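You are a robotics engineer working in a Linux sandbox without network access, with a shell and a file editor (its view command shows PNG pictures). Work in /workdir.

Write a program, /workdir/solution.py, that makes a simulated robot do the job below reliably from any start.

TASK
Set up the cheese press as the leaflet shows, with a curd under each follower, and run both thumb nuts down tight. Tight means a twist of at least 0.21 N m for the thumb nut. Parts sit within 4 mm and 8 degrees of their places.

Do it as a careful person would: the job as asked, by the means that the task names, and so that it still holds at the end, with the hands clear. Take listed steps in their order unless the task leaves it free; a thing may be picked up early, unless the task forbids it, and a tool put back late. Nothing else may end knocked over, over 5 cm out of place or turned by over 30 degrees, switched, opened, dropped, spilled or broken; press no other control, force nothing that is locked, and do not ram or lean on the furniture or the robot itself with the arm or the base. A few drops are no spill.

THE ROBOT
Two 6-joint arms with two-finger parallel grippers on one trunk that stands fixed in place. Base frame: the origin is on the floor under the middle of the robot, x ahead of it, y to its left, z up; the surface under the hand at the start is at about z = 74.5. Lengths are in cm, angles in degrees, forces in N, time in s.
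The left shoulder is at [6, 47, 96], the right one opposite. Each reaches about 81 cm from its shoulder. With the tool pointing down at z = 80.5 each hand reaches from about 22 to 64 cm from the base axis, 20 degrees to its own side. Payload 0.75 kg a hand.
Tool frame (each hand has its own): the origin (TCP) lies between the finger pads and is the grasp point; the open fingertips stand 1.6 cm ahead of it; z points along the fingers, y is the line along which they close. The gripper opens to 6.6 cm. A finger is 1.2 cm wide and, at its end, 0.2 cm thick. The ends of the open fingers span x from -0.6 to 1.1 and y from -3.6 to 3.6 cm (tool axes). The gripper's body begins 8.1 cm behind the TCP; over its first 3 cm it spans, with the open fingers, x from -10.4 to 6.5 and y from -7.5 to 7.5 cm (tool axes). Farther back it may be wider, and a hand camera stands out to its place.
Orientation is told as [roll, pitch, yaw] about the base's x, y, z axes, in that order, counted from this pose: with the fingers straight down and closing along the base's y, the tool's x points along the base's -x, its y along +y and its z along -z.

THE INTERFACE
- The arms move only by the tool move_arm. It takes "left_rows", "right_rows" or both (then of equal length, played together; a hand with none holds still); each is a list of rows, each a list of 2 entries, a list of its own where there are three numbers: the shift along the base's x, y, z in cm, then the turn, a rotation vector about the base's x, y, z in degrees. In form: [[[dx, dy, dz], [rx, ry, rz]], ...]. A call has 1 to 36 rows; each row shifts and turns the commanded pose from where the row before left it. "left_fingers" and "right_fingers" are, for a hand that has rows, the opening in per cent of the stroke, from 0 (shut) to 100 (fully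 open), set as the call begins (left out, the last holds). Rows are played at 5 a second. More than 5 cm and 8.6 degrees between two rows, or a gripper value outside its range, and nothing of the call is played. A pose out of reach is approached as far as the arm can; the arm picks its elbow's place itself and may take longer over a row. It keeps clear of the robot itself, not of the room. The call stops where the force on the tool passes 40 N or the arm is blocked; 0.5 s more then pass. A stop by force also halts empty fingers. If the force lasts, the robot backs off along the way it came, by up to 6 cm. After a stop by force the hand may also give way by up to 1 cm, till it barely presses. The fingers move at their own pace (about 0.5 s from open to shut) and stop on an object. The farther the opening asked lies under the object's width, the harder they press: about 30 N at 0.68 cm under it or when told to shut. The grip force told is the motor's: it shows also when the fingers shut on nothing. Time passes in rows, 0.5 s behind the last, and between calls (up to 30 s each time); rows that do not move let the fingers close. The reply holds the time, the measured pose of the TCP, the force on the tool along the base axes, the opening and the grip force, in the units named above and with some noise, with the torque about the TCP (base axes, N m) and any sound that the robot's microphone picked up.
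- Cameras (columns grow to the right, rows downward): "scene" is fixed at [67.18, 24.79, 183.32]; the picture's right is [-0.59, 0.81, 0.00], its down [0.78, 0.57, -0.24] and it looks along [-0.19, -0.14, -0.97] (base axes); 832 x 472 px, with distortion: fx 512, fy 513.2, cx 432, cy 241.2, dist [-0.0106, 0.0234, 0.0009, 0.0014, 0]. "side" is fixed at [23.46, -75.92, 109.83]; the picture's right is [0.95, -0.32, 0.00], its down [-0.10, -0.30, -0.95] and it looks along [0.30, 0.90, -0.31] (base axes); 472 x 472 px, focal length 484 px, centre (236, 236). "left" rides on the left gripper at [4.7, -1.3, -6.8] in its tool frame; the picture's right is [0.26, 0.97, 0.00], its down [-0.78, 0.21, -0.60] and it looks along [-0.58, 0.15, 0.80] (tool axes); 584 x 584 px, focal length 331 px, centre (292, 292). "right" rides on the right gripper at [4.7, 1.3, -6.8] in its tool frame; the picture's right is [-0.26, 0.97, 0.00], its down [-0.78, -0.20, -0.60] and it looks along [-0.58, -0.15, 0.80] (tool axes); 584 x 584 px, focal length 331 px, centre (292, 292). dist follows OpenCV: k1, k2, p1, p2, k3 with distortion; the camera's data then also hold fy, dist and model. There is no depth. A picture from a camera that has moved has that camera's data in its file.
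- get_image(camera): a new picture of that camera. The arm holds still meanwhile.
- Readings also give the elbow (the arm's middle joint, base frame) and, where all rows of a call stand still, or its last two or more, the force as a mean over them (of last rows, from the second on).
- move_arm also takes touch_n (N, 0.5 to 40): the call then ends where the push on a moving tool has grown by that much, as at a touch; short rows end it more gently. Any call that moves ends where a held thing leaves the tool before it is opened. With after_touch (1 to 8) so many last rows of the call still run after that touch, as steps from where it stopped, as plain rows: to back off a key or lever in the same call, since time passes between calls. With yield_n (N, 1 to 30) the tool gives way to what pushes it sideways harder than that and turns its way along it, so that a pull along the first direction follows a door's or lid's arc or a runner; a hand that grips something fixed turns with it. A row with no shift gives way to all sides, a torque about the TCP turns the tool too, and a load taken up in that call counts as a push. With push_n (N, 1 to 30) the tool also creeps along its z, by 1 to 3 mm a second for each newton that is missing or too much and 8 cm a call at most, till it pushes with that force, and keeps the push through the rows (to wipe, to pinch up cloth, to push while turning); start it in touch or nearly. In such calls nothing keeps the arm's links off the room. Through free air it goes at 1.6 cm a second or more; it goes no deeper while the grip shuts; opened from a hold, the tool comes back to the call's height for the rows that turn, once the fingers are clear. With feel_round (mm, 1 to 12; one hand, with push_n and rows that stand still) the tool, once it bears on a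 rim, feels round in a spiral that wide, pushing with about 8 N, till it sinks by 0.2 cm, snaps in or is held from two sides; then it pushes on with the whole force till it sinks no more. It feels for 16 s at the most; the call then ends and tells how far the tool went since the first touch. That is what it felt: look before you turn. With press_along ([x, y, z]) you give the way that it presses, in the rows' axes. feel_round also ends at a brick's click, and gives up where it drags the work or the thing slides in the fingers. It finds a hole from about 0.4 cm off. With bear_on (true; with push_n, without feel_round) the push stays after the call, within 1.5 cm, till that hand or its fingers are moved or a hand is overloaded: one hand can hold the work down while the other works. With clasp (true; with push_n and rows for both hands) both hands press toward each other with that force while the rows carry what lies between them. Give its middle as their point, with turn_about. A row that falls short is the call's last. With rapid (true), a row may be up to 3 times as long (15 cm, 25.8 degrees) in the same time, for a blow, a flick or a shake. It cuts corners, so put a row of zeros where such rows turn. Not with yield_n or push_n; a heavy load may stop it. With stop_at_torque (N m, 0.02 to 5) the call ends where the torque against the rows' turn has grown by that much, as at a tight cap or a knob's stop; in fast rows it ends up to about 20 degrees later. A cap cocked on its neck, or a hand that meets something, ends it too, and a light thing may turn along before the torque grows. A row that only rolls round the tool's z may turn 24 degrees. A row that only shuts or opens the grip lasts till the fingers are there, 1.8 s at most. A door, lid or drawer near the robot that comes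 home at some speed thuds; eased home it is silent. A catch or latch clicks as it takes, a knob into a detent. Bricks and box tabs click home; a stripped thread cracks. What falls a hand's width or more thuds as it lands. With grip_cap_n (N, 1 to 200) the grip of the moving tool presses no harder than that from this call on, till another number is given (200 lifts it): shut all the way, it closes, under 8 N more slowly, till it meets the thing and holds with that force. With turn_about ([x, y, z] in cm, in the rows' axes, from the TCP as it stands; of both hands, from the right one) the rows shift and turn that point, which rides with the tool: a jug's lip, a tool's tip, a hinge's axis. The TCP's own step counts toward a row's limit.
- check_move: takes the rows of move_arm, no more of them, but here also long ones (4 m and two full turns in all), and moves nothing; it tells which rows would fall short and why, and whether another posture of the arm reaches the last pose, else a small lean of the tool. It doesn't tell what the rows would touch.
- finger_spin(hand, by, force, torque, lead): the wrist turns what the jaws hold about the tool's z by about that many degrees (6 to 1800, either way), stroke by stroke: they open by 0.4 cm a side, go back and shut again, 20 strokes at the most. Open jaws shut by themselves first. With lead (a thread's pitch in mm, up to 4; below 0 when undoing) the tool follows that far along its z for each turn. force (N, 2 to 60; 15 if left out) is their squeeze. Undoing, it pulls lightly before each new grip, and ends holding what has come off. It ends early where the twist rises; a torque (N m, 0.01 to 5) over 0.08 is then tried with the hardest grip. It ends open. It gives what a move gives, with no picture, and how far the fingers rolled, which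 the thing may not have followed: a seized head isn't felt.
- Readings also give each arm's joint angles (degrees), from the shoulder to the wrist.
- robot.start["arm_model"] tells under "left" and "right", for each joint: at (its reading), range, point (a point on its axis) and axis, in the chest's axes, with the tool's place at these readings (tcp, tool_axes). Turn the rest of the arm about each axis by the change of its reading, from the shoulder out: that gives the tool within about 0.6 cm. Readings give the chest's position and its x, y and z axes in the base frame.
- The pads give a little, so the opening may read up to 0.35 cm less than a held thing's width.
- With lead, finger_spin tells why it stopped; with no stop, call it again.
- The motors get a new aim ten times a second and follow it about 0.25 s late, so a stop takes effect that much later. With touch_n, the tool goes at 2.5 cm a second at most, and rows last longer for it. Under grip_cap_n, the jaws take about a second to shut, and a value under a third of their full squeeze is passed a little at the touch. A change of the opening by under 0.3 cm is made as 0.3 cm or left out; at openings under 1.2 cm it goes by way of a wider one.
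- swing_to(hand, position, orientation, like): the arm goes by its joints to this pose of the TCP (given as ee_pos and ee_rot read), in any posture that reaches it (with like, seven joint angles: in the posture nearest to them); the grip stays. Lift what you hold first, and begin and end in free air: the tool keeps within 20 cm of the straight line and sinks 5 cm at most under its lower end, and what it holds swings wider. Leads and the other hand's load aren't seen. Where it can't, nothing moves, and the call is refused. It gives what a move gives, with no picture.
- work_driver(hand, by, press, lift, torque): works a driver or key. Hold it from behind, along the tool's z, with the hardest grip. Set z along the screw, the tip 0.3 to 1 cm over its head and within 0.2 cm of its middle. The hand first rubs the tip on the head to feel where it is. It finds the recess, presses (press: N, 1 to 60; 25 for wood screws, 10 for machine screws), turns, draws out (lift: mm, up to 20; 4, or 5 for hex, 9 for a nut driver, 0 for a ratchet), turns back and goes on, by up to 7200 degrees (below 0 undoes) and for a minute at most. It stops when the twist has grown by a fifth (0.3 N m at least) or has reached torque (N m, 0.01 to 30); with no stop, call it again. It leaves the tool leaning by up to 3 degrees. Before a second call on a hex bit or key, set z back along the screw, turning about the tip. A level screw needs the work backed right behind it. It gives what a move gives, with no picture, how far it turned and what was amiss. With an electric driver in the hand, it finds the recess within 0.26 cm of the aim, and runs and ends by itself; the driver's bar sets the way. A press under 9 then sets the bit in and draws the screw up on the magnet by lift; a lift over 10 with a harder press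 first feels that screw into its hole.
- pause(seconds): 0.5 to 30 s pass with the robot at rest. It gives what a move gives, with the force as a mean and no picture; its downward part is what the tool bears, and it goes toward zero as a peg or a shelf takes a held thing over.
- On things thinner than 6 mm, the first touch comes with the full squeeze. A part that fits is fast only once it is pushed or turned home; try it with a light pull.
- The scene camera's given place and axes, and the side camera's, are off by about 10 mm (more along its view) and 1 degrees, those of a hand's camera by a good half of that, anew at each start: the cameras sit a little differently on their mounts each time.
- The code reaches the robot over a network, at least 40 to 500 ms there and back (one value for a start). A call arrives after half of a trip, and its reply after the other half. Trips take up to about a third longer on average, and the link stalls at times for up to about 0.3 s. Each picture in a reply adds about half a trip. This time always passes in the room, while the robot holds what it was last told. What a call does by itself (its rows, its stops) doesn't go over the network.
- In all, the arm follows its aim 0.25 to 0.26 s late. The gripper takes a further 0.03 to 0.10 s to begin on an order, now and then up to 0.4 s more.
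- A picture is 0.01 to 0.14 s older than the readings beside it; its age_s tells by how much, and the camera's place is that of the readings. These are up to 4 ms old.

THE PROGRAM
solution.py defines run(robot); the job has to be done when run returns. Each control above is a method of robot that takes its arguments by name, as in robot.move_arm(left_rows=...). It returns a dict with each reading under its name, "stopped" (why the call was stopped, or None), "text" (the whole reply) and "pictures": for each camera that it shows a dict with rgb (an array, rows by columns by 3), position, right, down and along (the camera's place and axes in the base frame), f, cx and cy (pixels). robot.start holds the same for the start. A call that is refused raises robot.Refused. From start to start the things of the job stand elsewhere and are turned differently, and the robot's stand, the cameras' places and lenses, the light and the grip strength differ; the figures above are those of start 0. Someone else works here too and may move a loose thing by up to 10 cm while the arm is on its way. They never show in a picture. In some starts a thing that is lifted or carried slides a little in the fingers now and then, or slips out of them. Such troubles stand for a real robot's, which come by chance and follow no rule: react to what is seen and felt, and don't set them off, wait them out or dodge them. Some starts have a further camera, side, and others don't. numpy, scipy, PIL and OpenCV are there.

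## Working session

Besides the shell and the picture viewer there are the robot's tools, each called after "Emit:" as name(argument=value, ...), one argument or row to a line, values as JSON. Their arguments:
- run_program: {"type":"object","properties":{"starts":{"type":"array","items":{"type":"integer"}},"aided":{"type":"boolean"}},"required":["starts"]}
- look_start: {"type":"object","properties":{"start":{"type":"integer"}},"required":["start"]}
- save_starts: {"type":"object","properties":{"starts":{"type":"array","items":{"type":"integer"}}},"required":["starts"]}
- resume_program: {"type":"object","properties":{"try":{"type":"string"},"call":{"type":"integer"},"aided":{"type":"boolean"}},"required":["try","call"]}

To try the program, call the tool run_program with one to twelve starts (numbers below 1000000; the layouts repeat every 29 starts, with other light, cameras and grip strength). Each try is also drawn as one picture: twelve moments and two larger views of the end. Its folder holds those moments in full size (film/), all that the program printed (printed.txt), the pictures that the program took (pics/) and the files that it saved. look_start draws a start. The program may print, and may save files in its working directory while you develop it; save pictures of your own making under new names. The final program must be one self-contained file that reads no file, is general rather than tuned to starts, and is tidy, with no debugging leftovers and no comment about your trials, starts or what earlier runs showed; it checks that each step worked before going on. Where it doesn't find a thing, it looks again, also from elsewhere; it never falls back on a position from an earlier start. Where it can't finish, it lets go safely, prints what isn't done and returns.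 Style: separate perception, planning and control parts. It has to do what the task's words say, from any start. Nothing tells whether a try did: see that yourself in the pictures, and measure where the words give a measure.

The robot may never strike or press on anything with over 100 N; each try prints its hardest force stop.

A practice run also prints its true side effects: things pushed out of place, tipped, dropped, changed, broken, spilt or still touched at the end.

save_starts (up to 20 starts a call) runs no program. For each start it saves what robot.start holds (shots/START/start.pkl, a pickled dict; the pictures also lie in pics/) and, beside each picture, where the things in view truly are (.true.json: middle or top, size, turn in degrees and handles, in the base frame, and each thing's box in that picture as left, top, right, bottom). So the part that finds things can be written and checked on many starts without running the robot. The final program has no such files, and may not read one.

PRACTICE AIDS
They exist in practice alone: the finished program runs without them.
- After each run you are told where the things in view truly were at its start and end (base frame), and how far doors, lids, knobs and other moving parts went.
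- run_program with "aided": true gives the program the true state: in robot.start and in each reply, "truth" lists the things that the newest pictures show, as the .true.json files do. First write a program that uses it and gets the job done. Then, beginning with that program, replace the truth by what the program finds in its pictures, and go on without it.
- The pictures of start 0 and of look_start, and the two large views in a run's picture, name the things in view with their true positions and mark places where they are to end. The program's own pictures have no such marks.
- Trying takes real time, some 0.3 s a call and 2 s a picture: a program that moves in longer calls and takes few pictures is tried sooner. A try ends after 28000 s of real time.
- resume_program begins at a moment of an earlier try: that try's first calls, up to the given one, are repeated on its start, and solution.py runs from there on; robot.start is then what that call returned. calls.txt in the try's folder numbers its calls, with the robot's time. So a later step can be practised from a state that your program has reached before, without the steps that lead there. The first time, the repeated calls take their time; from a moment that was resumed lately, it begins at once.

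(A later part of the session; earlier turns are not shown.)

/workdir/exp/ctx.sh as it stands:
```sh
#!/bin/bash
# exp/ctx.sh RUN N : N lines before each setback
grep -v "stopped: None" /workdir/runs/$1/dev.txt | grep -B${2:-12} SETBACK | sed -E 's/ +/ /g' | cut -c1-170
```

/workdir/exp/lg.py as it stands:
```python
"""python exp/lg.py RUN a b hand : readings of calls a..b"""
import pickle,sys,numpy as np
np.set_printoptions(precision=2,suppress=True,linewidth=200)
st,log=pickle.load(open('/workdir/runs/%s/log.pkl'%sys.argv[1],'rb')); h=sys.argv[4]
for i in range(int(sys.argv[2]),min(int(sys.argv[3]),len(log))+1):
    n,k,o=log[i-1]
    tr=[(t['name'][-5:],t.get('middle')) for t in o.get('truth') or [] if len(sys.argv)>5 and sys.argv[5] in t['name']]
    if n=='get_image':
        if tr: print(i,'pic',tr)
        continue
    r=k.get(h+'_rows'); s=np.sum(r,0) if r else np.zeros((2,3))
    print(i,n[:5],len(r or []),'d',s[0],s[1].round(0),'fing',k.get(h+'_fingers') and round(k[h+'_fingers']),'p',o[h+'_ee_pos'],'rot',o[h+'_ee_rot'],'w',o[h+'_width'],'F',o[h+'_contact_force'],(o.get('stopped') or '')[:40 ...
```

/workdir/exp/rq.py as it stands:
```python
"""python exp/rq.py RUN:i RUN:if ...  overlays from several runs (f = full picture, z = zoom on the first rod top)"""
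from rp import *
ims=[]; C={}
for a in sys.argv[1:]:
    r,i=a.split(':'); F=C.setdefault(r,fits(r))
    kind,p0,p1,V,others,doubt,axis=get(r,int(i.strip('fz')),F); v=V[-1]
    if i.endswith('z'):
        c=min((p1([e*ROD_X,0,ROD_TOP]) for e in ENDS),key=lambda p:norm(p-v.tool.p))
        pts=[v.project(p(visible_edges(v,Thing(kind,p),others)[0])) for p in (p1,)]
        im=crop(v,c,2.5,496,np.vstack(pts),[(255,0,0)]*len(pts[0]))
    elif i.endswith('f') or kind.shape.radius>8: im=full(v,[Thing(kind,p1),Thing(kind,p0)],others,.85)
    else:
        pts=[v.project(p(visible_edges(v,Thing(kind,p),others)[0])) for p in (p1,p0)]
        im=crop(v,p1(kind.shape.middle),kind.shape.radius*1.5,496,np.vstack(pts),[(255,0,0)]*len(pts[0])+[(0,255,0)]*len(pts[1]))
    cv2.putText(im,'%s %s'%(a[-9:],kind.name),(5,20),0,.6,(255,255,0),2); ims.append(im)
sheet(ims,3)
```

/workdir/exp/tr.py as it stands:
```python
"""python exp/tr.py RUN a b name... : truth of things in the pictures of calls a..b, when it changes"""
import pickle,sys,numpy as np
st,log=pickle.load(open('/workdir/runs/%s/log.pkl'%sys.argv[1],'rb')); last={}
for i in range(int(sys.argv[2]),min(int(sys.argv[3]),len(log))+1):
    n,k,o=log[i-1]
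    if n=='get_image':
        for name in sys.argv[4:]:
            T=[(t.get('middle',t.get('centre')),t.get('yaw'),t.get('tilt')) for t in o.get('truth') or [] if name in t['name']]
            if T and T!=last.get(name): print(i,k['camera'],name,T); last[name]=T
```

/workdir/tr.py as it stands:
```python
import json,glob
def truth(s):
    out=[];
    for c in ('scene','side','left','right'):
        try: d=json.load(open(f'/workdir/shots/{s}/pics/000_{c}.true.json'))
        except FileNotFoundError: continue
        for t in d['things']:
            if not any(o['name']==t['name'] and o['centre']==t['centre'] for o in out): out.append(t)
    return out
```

```bash
cd /workdir && export OMP_NUM_THREADS=1; python exp/rq.py 028_start12:134f 028_start12:135f 028_start12:136f 028_start10:150f 028_start10:151f 028_start6:138f; python exp/lg.py 028_start12 409 427 right
```

```text
409 move_ 8 d [-0.    0.03 -1.66] [-0.  0. -0.] fing None p [29.57, -8.77, 93.16] rot [-0.6, -6.5, 133.4] w 4.39 F [1.4, 1.6, 1.0] 
410 move_ 3 d [0. 0. 0.] [ 3. -5. 45.] fing 67 p [29.55, -8.75, 93.14] rot [-5.0, -4.2, 177.8] w 4.39 F [1.4, 2.1, 1.1] 
411 move_ 13 d [0. 0. 0.] [ -15.   29. -268.] fing 0.0 p [29.47, -8.82, 92.99] rot [-4.2, 4.8, -91.2] w 2.97 F [0.6, -0.2, 0.1] 
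412 move_ 1 d [0 0 0] [0 0 0] fing 67 p [29.44, -8.78, 93.0] rot [-4.4, 4.9, -91.8] w 4.37 F [-2.6, -3.6, -1.6] 
414 move_ 4 d [ 0.   -0.19  0.05] [-1. -0.  0.] fing None p [29.48, -8.97, 93.02] rot [-4.2, 4.3, -91.7] w 4.37 F [-1.4, -3.5, -2.9] 
415 move_ 13 d [0. 0. 0.] [ 15. -26. 268.] fing 67 p [29.54, -8.96, 93.02] rot [-4.2, -4.1, 177.9] w 4.37 F [0.5, -0.7, -0.4] 
416 move_ 13 d [0. 0. 0.] [ -15.   26. -268.] fing 0.0 p [29.35, -9.01, 92.97] rot [-4.3, 4.1, -90.8] w 2.98 F [0.9, 2.9, -0.2] 
417 move_ 1 d [0 0 0] [0 0 0] fing 67 p [29.36, -9.02, 92.98] rot [-4.3, 4.0, -91.5] w 4.38 F [-1.2, 0.0, 0.3] 
419 move_ 13 d [0. 0. 0.] [ 15. -26. 268.] fing 67 p [29.42, -9.01, 92.97] rot [-4.1, -4.2, 178.2] w 4.38 F [0.7, 0.6, 0.0] 
420 move_ 13 d [0. 0. 0.] [ -15.   26. -268.] fing 0.0 p [29.26, -8.99, 92.92] rot [-4.5, 4.2, -90.7] w 2.98 F [-5.6, -5.4, -3.5] 
421 move_ 1 d [0 0 0] [0 0 0] fing 67 p [29.43, -9.06, 93.02] rot [-4.3, 4.0, -91.3] w 4.38 F [1.9, 2.5, 0.6] 
423 move_ 4 d [-0.29 -0.14 -0.17] [-0.  1.  0.] fing None p [29.2, -9.17, 92.82] rot [-4.8, 3.7, -91.5] w 4.38 F [3.0, 4.2, 1.5] 
424 move_ 13 d [0. 0. 0.] [ 18. -24. 268.] fing 67 p [29.21, -9.14, 92.83] rot [-3.8, -4.8, 178.0] w 4.38 F [2.1, 3.6, 1.4] 
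425 move_ 13 d [0. 0. 0.] [ -18.   24. -268.] fing 0.0 p [29.08, -9.09, 92.82] rot [-4.9, 3.9, -90.5] w 2.92 F [-1.1, -2.5, 0.6] 
426 move_ 1 d [0 0 0] [0 0 0] fing 67 p [29.17, -9.14, 92.81] rot [-4.7, 3.6, -91.5] w 4.42 F [-1.8, -3.8, -0.5] 
```

View /workdir/v/a.png

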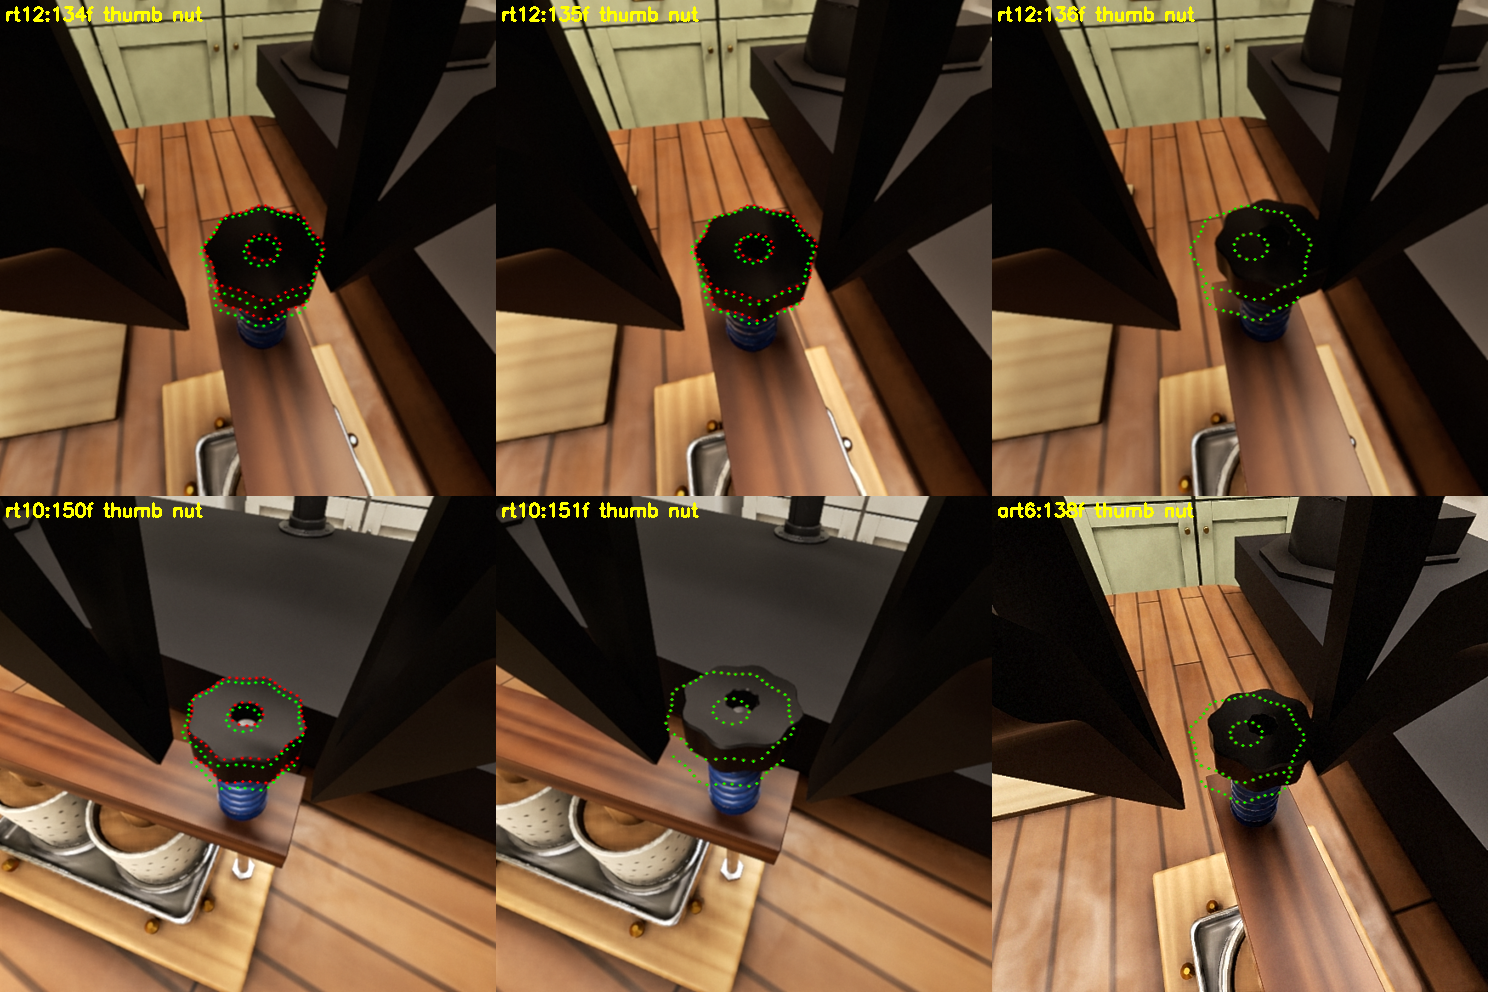

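```bash
cd /workdir && export OMP_NUM_THREADS=1; grep -v "stopped: None" runs/028_start2/dev.txt | grep -v "identify\|errors\| yaw " | sed -E 's/ +/ /g' | cut -c1-190 | head -60; tail -8 runs/028_start2/printed.txt | cut -c1-200
```

```text
calibrate 229
 table [ 20. -56.] [81.75 64.75]
checkpoint 41 time 77.0 cpu 57
[41 77s] REACH left base lean 45 roll 0 p [ 9.63 0.27 11.51] cost 0.0 tool tilt 45
 fit#0 base n1 sup 0.60 moved [-0.05 -0.01 0.02] turned [ 0. -0.1 -0.1] tilt 0.1 at [52.32 2.16 83.38]
 fit#1 base n2 sup 0.58 moved [-0. 0.01 0.01] turned [-0. -0. 0.] tilt 0.1 at [52.32 2.17 83.39]
 settle left: 0 calls, miss 0.09 -> 0.09 off [-0.06 -0.07 0.06] rot [ 0. -0.1 -0.1]
 play [49 122s] left rows 5 free False at [61.73 3.82 85.89] off [-0.07 -0.04 -0.18] F [10.3, -6.2, 0.3]
[49 122s] REACH right base lean 15 roll 0 p [-9.67 0.1 11.55] cost 0.0 tool tilt 15
 fit#2 base n1 sup 0.67 moved [ 0.03 -0.05 0.04] turned [-0. 0. 0.1] tilt 0.1 at [52.35 2.11 83.44]
 fit#3 base n2 sup 0.65 moved [-0.02 -0. 0.01] turned [-0. -0. -0.] tilt 0.1 at [52.33 2.11 83.44]
 settle right: 1 calls, miss 0.20 -> 0.11 off [0.09 0.09 0.27] rot [ 0.2 -0. -0.1]
 play [58 137s] right rows 5 free False at [42.76 0.68 86.07] off [ 0.01 -0.1 -0.06] F [-0.3, -1.3, -1.0]
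 width [(1.65, 27.0), (1.62, 27.4)]
 play [60 142s] left rows 9 free True at [61.59 4.05 87.37] off [-0.2 0.09 -0.99] F [2.5, -0.9, -5.6]
 play [60 142s] right rows 9 free True at [42.43 0.69 87.73] off [-0.2 -0.03 -0.84] F [10.9, 13.8, -2.8]
 play [61 144s] left rows 4 free True at [61.77 3.94 87.79] off [-0.02 -0.02 -0.57] F [2.0, -0.4, -5.2]
 play [61 144s] right rows 4 free True at [42.63 0.6 88.1 ] off [ 0. -0.11 -0.46] F [1.6, 2.2, -6.2]
 !call 62 move_arm t 145.5 stopped: stopped in row 5 (left hand): the force on the tool passed its limit at 40 N (the readings 
[64 147s] SETBACK a move was stopped in row 5 (left hand): the force on the tool passed its limit at 40 N (the readings are from after the stop); the commanded pose is now the measured one
 play [65 150s] left rows 6 free False at [60.61 3.9 85.68] off [-0.05 -0.18 0.32] F [-7.2, 2.8, -2.1]
 play [65 150s] right rows 6 free False at [41.35 0.97 86.01] off [-0.2 0.35 0.44] F [-2.4, -0.9, 1.5]
checkpoint 66 time 150.8 cpu 61
 play [68 154s] left rows 6 free False at [59.68 6.52 89.74] off [ 0.17 -0.02 1.23] F [-6.0, 2.9, -1.2]
 play [70 158s] right rows 7 free False at [41.39 0.06 90.45] off [0.03 0.22 0.62] F [10.6, 11.9, 1.4]
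 play [71 163s] left rows 19 free True at [ 33.11 47.08 101.54] off [0.11 0.08 0.54] F [3.5, -1.3, 2.0]
 play [104 232s] right rows 11 free True at [ 50.79 -19.55 100.49] off [-0.05 -0.2 0.4 ] F [-10.5, -4.1, -5.4]
 fit#4 base n6 sup 0.62 moved [-0.22 0.18 -0.03] turned [ 0. -0. -0.6] tilt 0.0 at [51.03 2.3 83.42]
 fit#5 whey pan n6 sup 0.64 moved [-0. -0.02 -0. ] turned [0. 0.1 0. ] tilt 0.1 at [59.82 40.24 76.01]
 fit#6 mold n6 sup 0.72 moved [-0.02 0. 0.02] turned [-0.1 -0.1 0.1] tilt 13.4 at [49.15 49.3 78. ]
 fit#7 mold n6 sup 0.66 moved [ 0. -0. -0.01] turned [-0.1 -0.3 -0. ] tilt 0.3 at [49.82 32.3 78.44]
 fit#8 curd n6 sup 0.58 moved [ 0.01 -0.01 -0.02] turned [ 0.2 -0.5 -0. ] tilt 0.5 at [ 62.47 -12.84 77.69]
 fit#9 curd n6 sup 0.59 moved [-0.02 -0. -0. ] turned [ 0.1 -0.1 0. ] tilt 0.2 at [ 55.49 -24.89 77.62]
 fit#10 follower n6 sup 0.58 moved [-0.02 0.01 0.02] turned [0.2 0.1 0. ] tilt 0.2 at [ 46.95 -24.38 77.9 ]
 fit#11 follower n6 sup 0.52 moved [ 0.01 0. -0.01] turned [-0.3 0.1 0. ] tilt 0.3 at [ 43.48 -12.35 77.89]
 fit#12 bar n6 sup 0.69 moved [-0. -0.01 0. ] turned [0. 0. 0.] tilt 6.8 at [ 66.05 -33.12 76.9 ]
 fit#13 spring n6 sup 0.72 moved [ 0.01 0.02 -0.01] turned [-0. -0.8 0. ] tilt 0.8 at [34.87 22.73 75.99]
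 fit#14 spring n6 sup 0.77 moved [ 0. 0. -0.02] turned [-0.1 -0.4 -0. ] tilt 0.4 at [54.77 24.61 77. ]
 fit#15 thumb nut n6 sup 0.73 moved [ 0.01 -0. -0.01] turned [-0.1 0. 0.2] tilt 14.6 at [ 44.51 -39. 75.55]
 fit#16 thumb nut n6 sup 0.61 moved [ 0.01 -0.01 -0.02] turned [-0.1 -0.1 -0.4] tilt 43.3 at [ 50.98 -38.7 75.84]
 table [ 20. -56.] [81.75 64.75]
checkpoint 112 time 244.1 cpu 76
[112 244s] REACH left base lean 45 roll 0 p [ 9.63 0.27 11.51] cost 0.0 tool tilt 45
 fit#17 base n1 sup 0.59 moved [-0.02 0.04 -0.01] turned [ 0. -0.1 -0.2] tilt 0.1 at [51.01 2.34 83.41]
 fit#18 base n2 sup 0.58 moved [-0.01 0.01 0. ] turned [ 0. -0. -0.] tilt 0.1 at [51. 2.35 83.41]
 settle left: 0 calls, miss 0.04 -> 0.04 off [ 0.04 -0.03 0.09] rot [ 0.1 0.1 -0.2]
 play [120 274s] left rows 5 free False at [60.46 3.97 86.21] off [-0.02 -0.04 0.13] F [8.0, -5.1, 0.6]
[120 274s] REACH right base lean 15 roll 0 p [-9.7 -0.47 11.4 ] cost 0.0 tool tilt 15
 fit#19 base n1 sup 0.81 moved [-0.06 -0.13 -0.03] turned [ 0.2 -0. 0. ] tilt 0.3 at [50.94 2.22 83.38]
 fit#20 base n2 sup 0.77 moved [-0. -0.02 0.02] turned [-0. -0. -0.] tilt 0.3 at [50.93 2.21 83.4 ]
 settle right: 0 calls, miss 0.11 -> 0.11 off [ 0.06 -0.08 -0.07] rot [ 0. -0. -0.1]
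 play [128 289s] right rows 5 free False at [41.33 0.33 86.02] off [-0.06 0.01 0.11] F [-10.6, -11.2, -1.8]
 width [(1.71, 26.8), (1.69, 26.6)]
 play [130 293s] left rows 9 free True at [60.23 4.09 87.51] off [-0.22 0.07 -1.13] F [-1.4, 0.1, -7.1]
 play [130 293s] right rows 9 free True at [41.16 0.2 87.74] off [-0.18 -0.14 -0.8 ] F [1.4, 1.6, -6.1]
 play [131 295s] left rows 4 free True at [60.46 4.21 88.15] off [ 0. 0.19 -0.49] F [-6.6, 4.6, -6.2]
 play [133 305s] left rows 7 free False at [28.45 9.77 85.89] off [-0.13 0.19 0.26] F [-2.9, 0.7, 4.4]
 play [133 305s] right rows 7 free False at [29.25 -9.79 85.88] off [0.09 0.09 0.34] F [4.4, 2.9, 8.3]
 play [135 309s] left rows 8 free True at [23.35 8.21 91.12] off [-0.28 -0.15 0.33] F [0.2, -3.4, -1.2]
 fit#21 base n1 sup 0.63 moved [-0.25 0.04 -0.09] turned [-0.3 0. 2. ] tilt 0.3 at [28.57 -0.04 83.31]
Setback: the base is not where it was
Setback: there is no room to set the bar down
Setback: there is no room to set the bar down
Setback: there is no room to set the bar down
Setback: there is no room to set the bar down
Setback: there is no room to set the bar down
Setback: the bar is not where it was
Not done: a bar is not in its place; a spring is not in its place; a spring is not in its place; a thumb nut is not in its place; a thumb nut is not in its place; the thumb nuts are not both known to 
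```

```bash
cd /workdir && export OMP_NUM_THREADS=1; ls runs/028_start2 | head -30; grep " yaw " runs/028_start2/dev.txt | head -16; python exp/tr.py 028_start2 1 400 base bar
```

```text
calls.txt
ck_112.pkl
ck_138.pkl
ck_165.pkl
ck_189.pkl
ck_212.pkl
ck_244.pkl
ck_275.pkl
ck_296.pkl
ck_322.pkl
ck_339.pkl
ck_340.pkl
ck_341.pkl
ck_41.pkl
ck_66.pkl
dev.txt
film
film.png
fits.pkl
log.pkl
pics
plays.pkl
printed.txt
solution.py
survey_41.pkl
  base           [52.37  2.16 83.36] yaw 8 tilt 0 sup 0.58
  board          [ 53.47 -24.36  75.09] yaw 90 tilt 0 sup 0.58
  board          [53.34 33.79 74.95] yaw 90 tilt 1 sup 0.48
  leaflet        [72.62  4.76 78.46] yaw -90 tilt 60 sup 0.59
  whey pan       [59.82 40.26 76.01] yaw -94 tilt 0 sup 0.57
  mold           [49.17 49.3  77.98] yaw 91 tilt 13 sup 0.63
  mold           [49.81 32.3  78.45] yaw 167 tilt 0 sup 0.62
  curd           [ 62.45 -12.83  77.7 ] yaw -138 tilt 0 sup 0.55
  curd           [ 55.5  -24.88  77.62] yaw -164 tilt 0 sup 0.50
  follower       [ 46.97 -24.4   77.88] yaw -96 tilt 0 sup 0.56
  follower       [ 43.46 -12.35  77.9 ] yaw -34 tilt 0 sup 0.53
  bar            [ 66.05 -33.11  76.89] yaw -81 tilt 7 sup 0.62
  spring         [34.86 22.71 76.01] yaw -149 tilt 0 sup 0.69
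  spring         [54.77 24.6  77.01] yaw -174 tilt 0 sup 0.68
  thumb nut      [ 44.5  -39.    75.56] yaw -89 tilt 15 sup 0.64
  thumb nut      [ 50.97 -38.7   75.87] yaw -117 tilt 43 sup 0.57
4 left base [([52.4, 2.4, 83.3], -172.0, 0)]
4 left bar [([66.0, -32.8, 76.8], 99.0, 7)]
75 left base [([51.1, 2.6, 83.3], -172.0, 0)]
137 left base [([28.7, 0.3, 83.3], -89.0, 0)]
334 right bar [([66.0, -32.8, 78.9], 99.0, 6)]
337 right bar [([28.5, 0.5, 95.5], -89.0, 1)]
339 right bar [([28.8, 0.0, 93.6], -93.0, 0)]
351 right bar [([33.0, -29.1, 75.3], -92.0, 0)]
```

```bash
cd /workdir && export OMP_NUM_THREADS=1; grep -v "stopped: None" runs/028_start2/dev.txt | grep -v "identify\|errors\| yaw " | sed -E 's/ +/ /g' | cut -c1-170 | awk '/^checkpoint 322/{f=1} f' | head -48; python exp/lg.py 028_start2 58 66 left;  python exp/lg.py 028_start2 58 66 right
```

```text
checkpoint 322 time 661.6 cpu 112
[322 662s] REACH right bar lean 5 roll 5 p [ 0.3 -0.09 1.85] cost 1.6 tool tilt 9
 play [324 674s] right rows 29 free True at [ 65.12 -34.6 83.67] off [-0.22 -0.12 -1.13] F [14.6, 2.3, 1.8]
 fit#98 bar n1 sup 0.69 moved [-0.13 -0.04 -0. ] turned [-0.2 -0. -0.1] tilt 6.6 at [ 65.92 -33.16 76.89]
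 play [326 676s] right rows 3 free True at [ 65.29 -33.98 80.42] off [-0.29 -0.01 -0.44] F [-6.9, -1.1, -0.6]
 fit#99 bar n2 sup 0.71 moved [-0.01 -0. -0.02] turned [-0. 0. 0.] tilt 6.6 at [ 65.91 -33.17 76.88]
 settle right: 0 calls, miss 0.03 -> 0.03 off [-0.02 -0.01 0.01] rot [-0.1 0.1 0. ]
 play [330 682s] right rows 5 free False at [ 65.87 -33.56 77.73] off [ 0.02 0.03 -0.1 ] F [3.6, 0.6, -0.1]
 width [(3.37, 27.3)]
 play [332 686s] right rows 5 free True at [ 65.55 -33.65 78.71] off [-0.34 -0.05 -1.22] F [23.3, 3.8, -3.7]
 fit#100 bar n1 sup 0.76 moved [-0.08 0. 0.08] turned [ 0. 0. -0.1] tilt 6.5 at [ 65.87 -33.21 78.92]
[334 687s] PUT bar lean 5 roll 5 p [ 0.34 -0. 1.62] to [28.61 0. 86.33] cost 0.4
 fit#101 bar n1 sup 0.74 moved [ 0. -0.02 0. ] turned [ 0.1 0. -0. ] tilt 0.1 at [28.41 0.05 95.69]
 fit#102 base n1 sup 0.46 moved [ 0.18 -0.45 -0.05] turned [-0.1 0.2 -4.3] tilt 0.0 at [28.82 -0.44 83.3 ]
 fit#103 bar n1 sup 0.79 moved [0. 0.01 0.02] turned [-0.2 0. 0.1] tilt 0.2 at [28.8 -0.36 93.78]
 fit#104 base n2 sup 0.07 moved [0. 0. 0.] turned [0. 0. 0.] tilt 0.0 at [28.82 -0.44 83.3 ] FAILED
[339 701s] SETBACK the base is not where it was
checkpoint 339 time 701.0 cpu 118
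[340 705s] SETBACK there is no room to set the bar down
checkpoint 340 time 704.6 cpu 118
[341 707s] SETBACK there is no room to set the bar down
checkpoint 341 time 707.3 cpu 119
[342 710s] SETBACK there is no room to set the bar down
[343 713s] SETBACK there is no room to set the bar down
[344 715s] SETBACK there is no room to set the bar down
 play [345 718s] right rows 5 free True at [ 28.37 -1.13 108.59] off [-0.03 -0.33 0.86] F [-4.6, -8.9, -6.2]
[345 718s] PUT bar lean 5 roll 5 p [0.35 0. 1.59] to [ 32. -30. 74.5] RELAY cost 0.0
 play [346 725s] right rows 25 free True at [ 33.15 -28.8 80.08] off [1.16 0.85 0.49] F [-0.5, -0.2, -2.3]
 play [347 728s] right rows 9 free False at [ 32.31 -29.2 76.45] off [0.31 0.45 0.06] F [-8.4, -2.7, 7.3]
 play [349 732s] right rows 8 free True at [ 34.09 -28.47 84.32] off [1.15 0.79 0.87] F [4.3, 2.9, 1.0]
 fit#105 bar n1 sup 0.08 moved [0. 0. 0.] turned [0. 0. 0.] tilt 0.0 at [ 32. -30. 75.3] FAILED
[351 733s] SETBACK the bar is not where it was
real s 1107 cpu 120 sim 732.8 pics 110
58 move_ 0 d [0. 0. 0.] [0. 0. 0.] fing None p [61.07, 3.05, 84.97] rot [2.8, -42.3, -69.8] w 3.79 F [3.5, -1.2, -0.5] 
59 move_ 1 d [0 0 0] [0 0 0] fing 0.0 p [61.17, 3.16, 84.97] rot [2.8, -42.3, -69.7] w 1.65 F [-7.1, 4.1, -0.5] 
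60 move_ 12 d [0.05 0.13 3.17] [-0. -1.  0.] fing None p [61.04, 3.29, 86.48] rot [2.3, -41.5, -69.5] w 1.65 F [2.5, -0.9, -5.6] 
61 move_ 7 d [ 0.09 -0.03  0.44] [-0. -0.  0.] fing None p [61.22, 3.17, 86.9] rot [2.7, -42.0, -69.6] w 1.65 F [2.0, -0.4, -5.2] 
62 move_ 35 d [-32.72   4.88  -0.68] [-9.  2. 78.] fing None p [60.25, 3.3, 85.67] rot [0.9, -40.9, -67.6] w 1.62 F [-17.7, 11.5, -1.5] stopped in row 5 (left hand): the force 
63 swing 0 d [0. 0. 0.] [0. 0. 0.] fing None p [60.32, 3.35, 85.73] rot [1.0, -40.5, -67.6] w 1.62 F [5.1, -2.8, -3.7] 
64 swing 0 d [0. 0. 0.] [0. 0. 0.] fing None p [60.32, 3.36, 85.73] rot [1.0, -40.5, -67.6] w 1.62 F [4.4, -2.0, -3.7] 
65 move_ 9 d [-0.3  -0.06 -1.79] [-1. -1. -1.] fing None p [59.94, 3.08, 84.82] rot [2.6, -42.5, -69.3] w 1.6 F [-7.2, 2.8, -2.1] 
66 move_ 1 d [0 0 0] [0 0 0] fing 42 p [59.97, 3.12, 84.82] rot [2.6, -42.5, -69.3] w 2.8 F [4.0, -2.4, -0.2] 
58 move_ 8 d [ 0.08  0.39 -1.73] [-0. -0. -0.] fing None p [42.96, 0.62, 86.81] rot [5.1, -18.4, 80.7] w 3.79 F [-0.3, -1.3, -1.0] 
59 move_ 1 d [0 0 0] [0 0 0] fing 0.0 p [42.83, 0.66, 86.81] rot [5.3, -18.3, 80.8] w 1.62 F [-5.6, -6.5, -0.3] 
60 move_ 12 d [-0.08 -0.11  3.28] [ 0. -1.  1.] fing None p [42.58, 0.62, 88.47] rot [5.5, -17.5, 81.3] w 1.62 F [10.9, 13.8, -2.8] 
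61 move_ 7 d [-0.04  0.08  0.37] [ 0. -0.  0.] fing None p [42.78, 0.53, 88.85] rot [5.5, -17.9, 81.2] w 1.62 F [1.6, 2.2, -6.2] 
62 move_ 35 d [-14.19  -9.9   -1.43] [ 3. -8. 78.] fing None p [41.89, 0.49, 88.81] rot [5.8, -17.4, 81.6] w 1.64 F [-13.1, -14.8, -4.4] stopped in row 5 (left hand): the force 
63 swing 0 d [0. 0. 0.] [0. 0. 0.] fing None p [41.94, 0.51, 88.84] rot [5.7, -17.4, 81.6] w 1.62 F [-12.4, -13.3, -4.5] 
64 swing 0 d [0. 0. 0.] [0. 0. 0.] fing None p [41.95, 0.53, 88.83] rot [5.7, -17.4, 81.6] w 1.62 F [5.1, 4.0, -3.6] 
65 move_ 9 d [-0.19  0.14 -2.98] [ 1. -0. -0.] fing None p [41.57, 0.93, 86.77] rot [5.6, -18.7, 81.2] w 1.62 F [-2.4, -0.9, 1.5] 
66 move_ 1 d [0 0 0] [0 0 0] fing 42 p [41.61, 0.9, 86.76] rot [5.4, -18.7, 81.3] w 2.83 F [3.0, 3.2, 0.0] 
```

```bash
cd /workdir && export OMP_NUM_THREADS=1; python exp/rq.py 028_start2:102 028_start2:104 028_start2:96; grep "fit#.* base" runs/028_start2/dev.txt | sed -E 's/ +/ /g' | tail -12
```

```text
 fit#59 base n1 sup 0.71 moved [ 0. -0. -0.] turned [-0. -0.1 0.1] tilt 0.2 at [28.54 -0.1 83.33]
 fit#66 base n1 sup 0.63 moved [0.16 0.15 0.03] turned [-0.1 0.4 0.3] tilt 0.2 at [28.7 0.05 83.35]
 fit#69 base n2 sup 0.56 moved [-0. 0. -0.02] turned [-0. 0. -0.] tilt 0.2 at [28.7 0.05 83.34]
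 fit#71 base n1 sup 0.60 moved [0. 0. 0.03] turned [ 0. 0. -0.] tilt 0.2 at [28.7 0.05 83.37]
 fit#78 base n1 sup 0.60 moved [-0.11 -0.16 -0.04] turned [-0. -0.2 -0.5] tilt 0.1 at [28.59 -0.11 83.32]
 fit#81 base n2 sup 0.54 moved [-0.02 -0.03 0.03] turned [-0. -0. 0.] tilt 0.0 at [28.57 -0.14 83.36]
 fit#83 base n1 sup 0.69 moved [-0.02 0.03 -0.05] turned [ 0. -0.2 0.2] tilt 0.2 at [28.55 -0.11 83.31]
 fit#90 base n1 sup 0.71 moved [0.08 0.12 0.03] turned [ 0. -0. 0.2] tilt 0.2 at [28.63 0.01 83.34]
 fit#93 base n2 sup 0.64 moved [-0.01 0.01 -0.01] turned [0. 0. 0.] tilt 0.2 at [28.62 0.02 83.33]
 fit#95 base n1 sup 0.70 moved [ 0.01 -0.01 0.02] turned [0. 0. 0.1] tilt 0.2 at [28.64 0.01 83.35]
 fit#102 base n1 sup 0.46 moved [ 0.18 -0.45 -0.05] turned [-0.1 0.2 -4.3] tilt 0.0 at [28.82 -0.44 83.3 ]
 fit#104 base n2 sup 0.07 moved [0. 0. 0.] turned [0. 0. 0.] tilt 0.0 at [28.82 -0.44 83.3 ] FAILED
```

View /workdir/v/a.png

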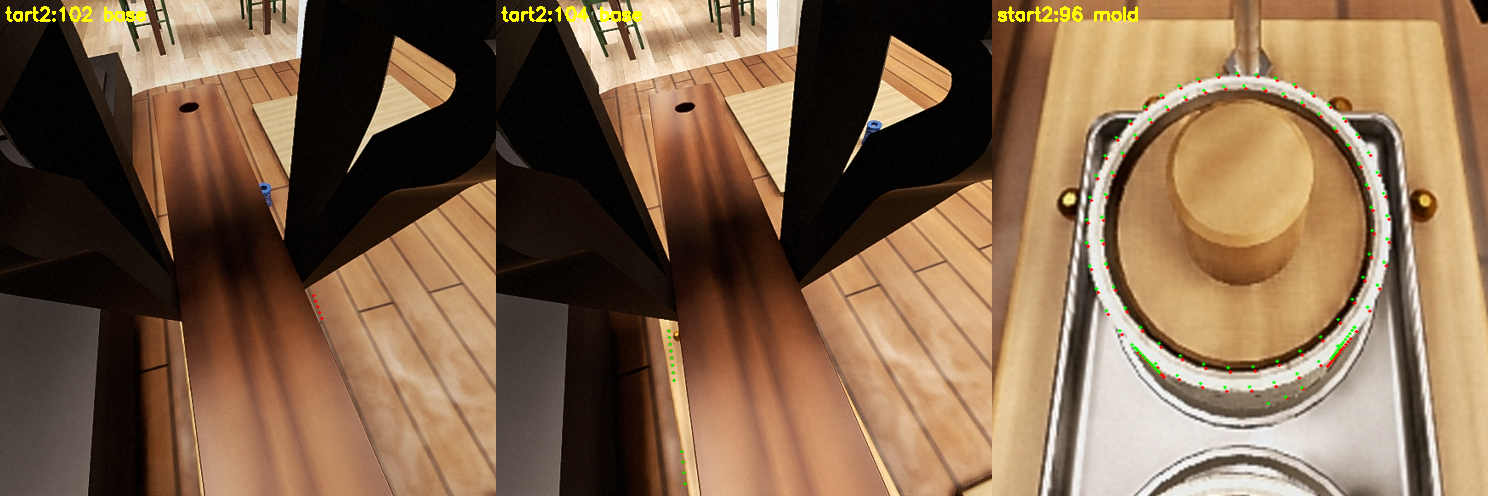

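```bash
cd /workdir && export OMP_NUM_THREADS=1; grep -v "stopped: None" runs/028_start5/dev.txt | grep -v "errors\| yaw " | sed -E 's/ +/ /g' | cut -c1-170 | grep -B10 -A28 -m1 SETBACK; python exp/tr.py 028_start5 1 400 pan base
```

```text
[68 180s] REACH left whey pan lean 11 roll -5 p [0.1 4.46 2.13] cost 0.6 tool tilt 11
 fit#6 whey pan n1 sup 0.73 moved [ 0.02 -0.02 0.04] turned [-1.4 -0.6 0. ] tilt 1.5 at [65.04 37.89 76.22]
 fit#7 whey pan n2 sup 0.73 moved [0. 0.02 0.03] turned [ 0.3 0.2 -0. ] tilt 1.2 at [65.04 37.9 76.24]
 settle left: 1 calls, miss 0.16 -> 0.04 off [ 0.05 -0. 0.07] rot [-0.1 0.1 -0. ]
 play [77 198s] left rows 5 free False at [65.66 42.34 77.48] off [-0.07 0.01 0.05] F [-8.9, 0.2, -0.6]
 width [(0.24, 31.5)]
 play [79 202s] left rows 5 free True at [65.49 42.42 79.33] off [-0.22 0.04 -0.44] F [15.8, 0.0, -4.1]
 fit#8 whey pan n1 sup 0.40 moved [ 0.09 -0.01 0.1 ] turned [-0.5 -0.2 0.1] tilt 1.6 at [64.88 37.97 78.1 ]
[80 202s] PUT whey pan lean 11 roll -4 p [-0.01 4.46 2.16] to [29.13 0.92 77.04] cost 0.6
 !call 81 move_arm t 207.9 stopped: stopped in row 11 (left hand): the held thing left the tool; the commanded pose is now the {'heard': 'thud'}
[82 209s] SETBACK a move was stopped in row 11 (left hand): the held thing left the tool; the commanded pose is now the measured one
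checkpoint 82 time 209.0 cpu 68
 play [84 213s] left rows 7 free False at [ 64.38 43.01 102.15] off [-0.06 -0.01 0.54] F [2.2, 0.0, -2.1]
 play [87 224s] left rows 10 free True at [31.27 22.56 98.89] off [ 0.23 -0.14 0.6 ] F [3.7, -1.6, 3.0]
 play [90 228s] left rows 11 free True at [27.41 -0.51 99.54] off [0.1 0.03 0.44] F [1.9, -4.0, 2.8]
 play [111 278s] right rows 27 free True at [34.42 -1.84 97.94] off [ 0.1 -0.11 -0.66] F [-1.7, -4.5, -5.9]
 play [114 286s] right rows 29 free True at [ 37.77 -14.56 100.03] off [-0.05 0.01 0.53] F [0.4, 1.2, -0.9]
 fit#9 base n5 sup 0.69 moved [ 0.05 0.06 -0.04] turned [ 0. -0. -0.1] tilt 0.3 at [29.21 0.96 83.32]
 fit#10 mold n6 sup 0.67 moved [ 0.01 -0.02 -0.04] turned [-0.2 0.2 -0. ] tilt 15.1 at [54.81 49.75 78.07]
 fit#11 mold n6 sup 0.62 moved [-0.01 -0.01 -0.02] turned [-0.2 -0. -0. ] tilt 0.3 at [50.5 34.09 78.49]
 fit#12 curd n6 sup 0.55 moved [-0.02 -0. -0.01] turned [0.1 0. 0. ] tilt 0.1 at [ 48.55 -13.81 77.53]
 fit#13 curd n6 sup 0.53 moved [ 0. 0.02 -0.03] turned [ 0.1 -0.2 0. ] tilt 0.3 at [ 53.63 -26. 77.53]
 fit#14 follower n6 sup 0.52 moved [0.02 0.01 0.01] turned [-0. -0. 0.] tilt 0.0 at [ 44.79 -24.65 77.73]
 fit#15 follower n6 sup 0.54 moved [-0. -0. -0.03] turned [-0.1 0. -0.1] tilt 20.2 at [ 37.4 -17.24 77.51]
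 fit#16 bar n6 sup 0.63 moved [ 0. -0.01 -0.01] turned [ 0.1 -0.1 0. ] tilt 0.1 at [ 64.34 -25.52 77.05]
 fit#17 spring n6 sup 0.86 moved [-0.01 -0. 0.01] turned [-0.1 -0.2 -0. ] tilt 0.2 at [65.04 23.58 77.15]
 fit#18 spring n6 sup 0.84 moved [-0.01 0.01 -0.01] turned [-0.2 -0.2 0. ] tilt 0.3 at [44.65 22.2 77.08]
 fit#19 thumb nut n6 sup 0.76 moved [ 0.01 -0. 0. ] turned [-0. 0.2 0. ] tilt 0.2 at [ 55.36 -36.49 76.23]
 fit#20 thumb nut n5 sup 0.55 moved [-0. 0.02 -0.02] turned [-0. -0. -0.] tilt 36.4 at [ 37.81 -30.26 75.56]
 identify whey pan [ 54.25 -33.75 75. ] -> None
 identify whey pan [ 57. -25.5 74.5] -> None
 identify whey pan [ 56. -29.25 75. ] -> None
 identify whey pan [ 56. -23.25 75. ] -> None
 identify whey pan [ 46.25 -33.25 74.5 ] -> None
 identify whey pan [ 52. -14.25 75.5 ] -> None
 identify whey pan [ 43.5 -29.75 74.5 ] -> None
 identify whey pan [ 49. -24.75 74.5 ] -> None
 fit#21 whey pan n5 sup 0.04 moved [0. 0. 0.] turned [0. 0. 0.] tilt 0.0 at [29.18 0.98 77.81] FAILED
 play [139 370s] right rows 14 free True at [ 39.08 -35.85 108.51] off [-0.31 -0.15 -0.47] F [-1.0, 0.3, -4.2]
4 left pan [([65.3, 37.9, 76.3], 172.0, 0)]
4 left base [([49.2, 6.4, 83.3], 87.0, 0)]
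66 left base [([29.5, 1.0, 83.3], 86.0, 0)]
80 left pan [([65.1, 38.0, 78.5], 172.0, 5)]
```

```bash
cd /workdir && export OMP_NUM_THREADS=1; exp/ctx.sh 028_start9 7 | grep -v "errors\| yaw "
```

```text
 fit#3 base n2 sup 0.58 moved [-0.01 -0. -0.02] turned [-0. 0. -0.] tilt 0.1 at [53.9 8.78 83.18]
 settle right: 0 calls, miss 0.13 -> 0.13 off [-0.09 -0.07 -0.39] rot [-0.4 0.5 0. ]
 play [59 147s] right rows 4 free False at [43.73 8.26 85.45] off [ 0.05 0.08 -0.13] F [4.0, 7.5, 0.2]
 width [(1.72, 21.5), (1.67, 22.1)]
 play [61 152s] left rows 9 free True at [63.21 9.11 87.78] off [-0.14 0. -0.76] F [1.8, -0.1, -4.7]
 play [61 152s] right rows 9 free True at [43.6 8.12 87.11] off [-0.14 -0.13 -0.85] F [-4.5, -8.3, -7.0]
 !call 63 move_arm t 157.9 stopped: {'right hand out of reach, approached as far as the arm can': 'row 17 (row 17: joint 6 at its end (1 is at the shoulder); short by 1.2
[64 159s] SETBACK the left arm has not got where it was sent
--
 play [65 161s] left rows 7 free False at [52.41 11.38 85.87] off [1.95 1.94 0.33] F [10.9, 3.4, 5.3]
 play [65 161s] right rows 7 free False at [35.51 8.87 88.69] off [1.93 9.43 3.73] F [-14.6, -20.0, -2.1]
checkpoint 66 time 162.2 cpu 76
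 play [68 166s] left rows 7 free False at [48.89 10.03 88.39] off [ 0.07 0.28 -0.68] F [5.8, -4.9, -0.2]
 !call 70 move_arm t 169.1 stopped: {'right hand out of reach, approached as far as the arm can': 'row 1 (row 1: the arm would meet the other arm; short by 1.1 cm and 4.0
 play [70 169s] right rows 6 free False at [38.02 8.6 90.04] off [ 2.48 1.03 -2.29] F [-8.2, -20.6, -1.2]
 play [71 175s] left rows 21 free True at [ 33.09 47.39 100.11] off [ 0.09 0.39 -0.89] F [1.1, -0.2, 2.1]
[73 183s] SETBACK the right arm has not got where it was sent
--
 settle left: 0 calls, miss 0.06 -> 0.06 off [-0.04 -0.05 -0.13] rot [-0.1 0.3 -0.1]
 play [150 362s] left rows 5 free False at [69.71 45.54 77.79] off [0.17 0.07 0.21] F [-9.5, 0.9, -0.1]
 width [(0.26, 22.2)]
 fit#25 whey pan n1 sup 0.29 moved [-0.06 0.02 -0.03] turned [ 0.1 0.1 -0.2] tilt 0.1 at [70.33 41.21 78.09]
[153 366s] PUT whey pan lean 21 roll -5 p [0.19 4.44 2.45] to [29.54 -0.08 76.85] cost 1.9
 play [155 377s] left rows 38 free True at [33.87 -0.84 83.64] off [-0.11 -0.44 0.42] F [4.3, -7.3, -3.3]
 fit#26 whey pan n1 sup 0.16 moved [0. 0. 0.] turned [0. 0. 0.] tilt 1.3 at [29.48 -0.4 81.87] FAILED
[156 377s] SETBACK the whey pan is not in the fingers
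--
checkpoint 241 time 565.0 cpu 124
[241 565s] REACH left mold lean 0 roll 0 p [-0.3 2.95 5.9 ] cost 0.0 tool tilt 0
 fit#50 mold n1 sup 0.76 moved [ 0.02 -0.07 -0.01] turned [-0. -0.2 -0. ] tilt 0.3 at [53.89 40.97 78.48]
 play [245 577s] left rows 4 free True at [57.03 40.06 84.65] off [0.42 0.25 0.26] F [0.0, 0.2, 0.9]
 fit#51 mold n2 sup 0.43 moved [ 0. -0. -0.] turned [-0. -0. -0.] tilt 0.3 at [53.89 40.97 78.48]
 settle left: 2 calls, miss 0.22 -> 0.05 off [0.06 0.02 0.13] rot [-0.8 0.8 -0.6]
 play [251 587s] left rows 5 free False at [56.59 39.9 81.34] off [-0.03 0.08 0.01] F [-6.3, 1.6, -1.3]
[252 588s] SETBACK the fingers have missed the mold
--
 fit#172 thumb nut n2 sup 0.60 moved [-0. -0.01 -0.03] turned [-0.3 0.1 1.4] tilt 0.7 at [42.16 9.92 75.22]
 settle left: 0 calls, miss 0.14 -> 0.14 off [-0.13 -0.05 -0.18] rot [-0.1 0.7 0.2]
 play [603 1314s] left rows 5 free False at [42.15 9.8 76.16] off [-0.01 -0.14 -0.21] F [-2.8, 2.2, -1.1]
 play [604 1316s] left rows 1 free False at [41.94 10.07 76.29] off [-0.23 0.15 -0.13] F [-3.7, 4.1, -0.8]
 play [605 1317s] left rows 1 free False at [42.27 9.96 76.36] off [ 0.1 0.04 -0.07] F [-3.0, 3.2, -3.0]
 width [(3.09, 22.4)]
 fit#173 thumb nut n1 sup 0.15 moved [0. 0. 0.] turned [0. 0. 0.] tilt 0.8 at [42.4 9.61 77.67] FAILED
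[608 1321s] SETBACK the thumb nut is not in the fingers
```

```bash
cd /workdir && export OMP_NUM_THREADS=1; ls runs/028_start5/film; python exp/lg.py 028_start5 77 84 left; python - <<'E'
import cv2,glob
f=sorted(glob.glob('/workdir/runs/028_start5/film/*'))
print([ (x.split('/')[-1],cv2.imread(x).shape) for x in f if x.endswith('png')][-3:])
im=cv2.imread('/workdir/runs/028_start5/film.png'); print(im.shape)
E
```

```text
00_0s.png
01_42s.png
02_83s.png
03_151s.png
04_213s.png
05_300s.png
06_546s.png
07_789s.png
08_1078s.png
09_1273s.png
10_1506s.png
11_1672s.png
77 move_ 8 d [ 0.17 -0.16 -2.3 ] [0. 0. 0.] fing None p [66.13, 42.48, 77.73] rot [-7.1, -11.6, -5.7] w 1.92 F [-8.9, 0.2, -0.6] 
78 move_ 1 d [0 0 0] [0 0 0] fing 0.0 p [66.18, 42.52, 77.82] rot [-7.0, -11.7, -5.8] w 0.24 F [5.1, 1.2, 1.3] 
79 move_ 8 d [0.05 0.05 3.05] [ 0. -1. -0.] fing None p [65.96, 42.54, 79.58] rot [-7.1, -11.6, -5.9] w 0.24 F [15.8, 0.0, -4.1] 
81 move_ 36 d [-30.59 -41.99   4.3 ] [  2.  -3. -82.] fing None p [65.9, 42.42, 98.24] rot [-6.8, -12.7, -6.9] w 0.0 F [-0.5, 0.5, 1.1] stopped in row 11 (left hand): the held 
82 swing 0 d [0. 0. 0.] [0. 0. 0.] fing None p [65.85, 42.45, 98.6] rot [-6.8, -12.7, -6.7] w 0.0 F [13.3, -0.4, 3.5] 
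83 move_ 1 d [0 0 0] [0 0 0] fing 12 p [65.85, 42.48, 98.04] rot [-6.7, -12.3, -6.6] w 0.79 F [20.2, -1.2, 4.2] 
84 move_ 10 d [-1.19  0.54  4.  ] [ 0. -0.  0.] fing None p [64.92, 42.92, 102.42] rot [-6.7, -12.8, -6.7] w 0.79 F [2.2, 0.0, -2.1] 
[('09_1273s.png', (400, 640, 3)), ('10_1506s.png', (400, 640, 3)), ('11_1672s.png', (400, 640, 3))]
(1000, 1280, 3)
```

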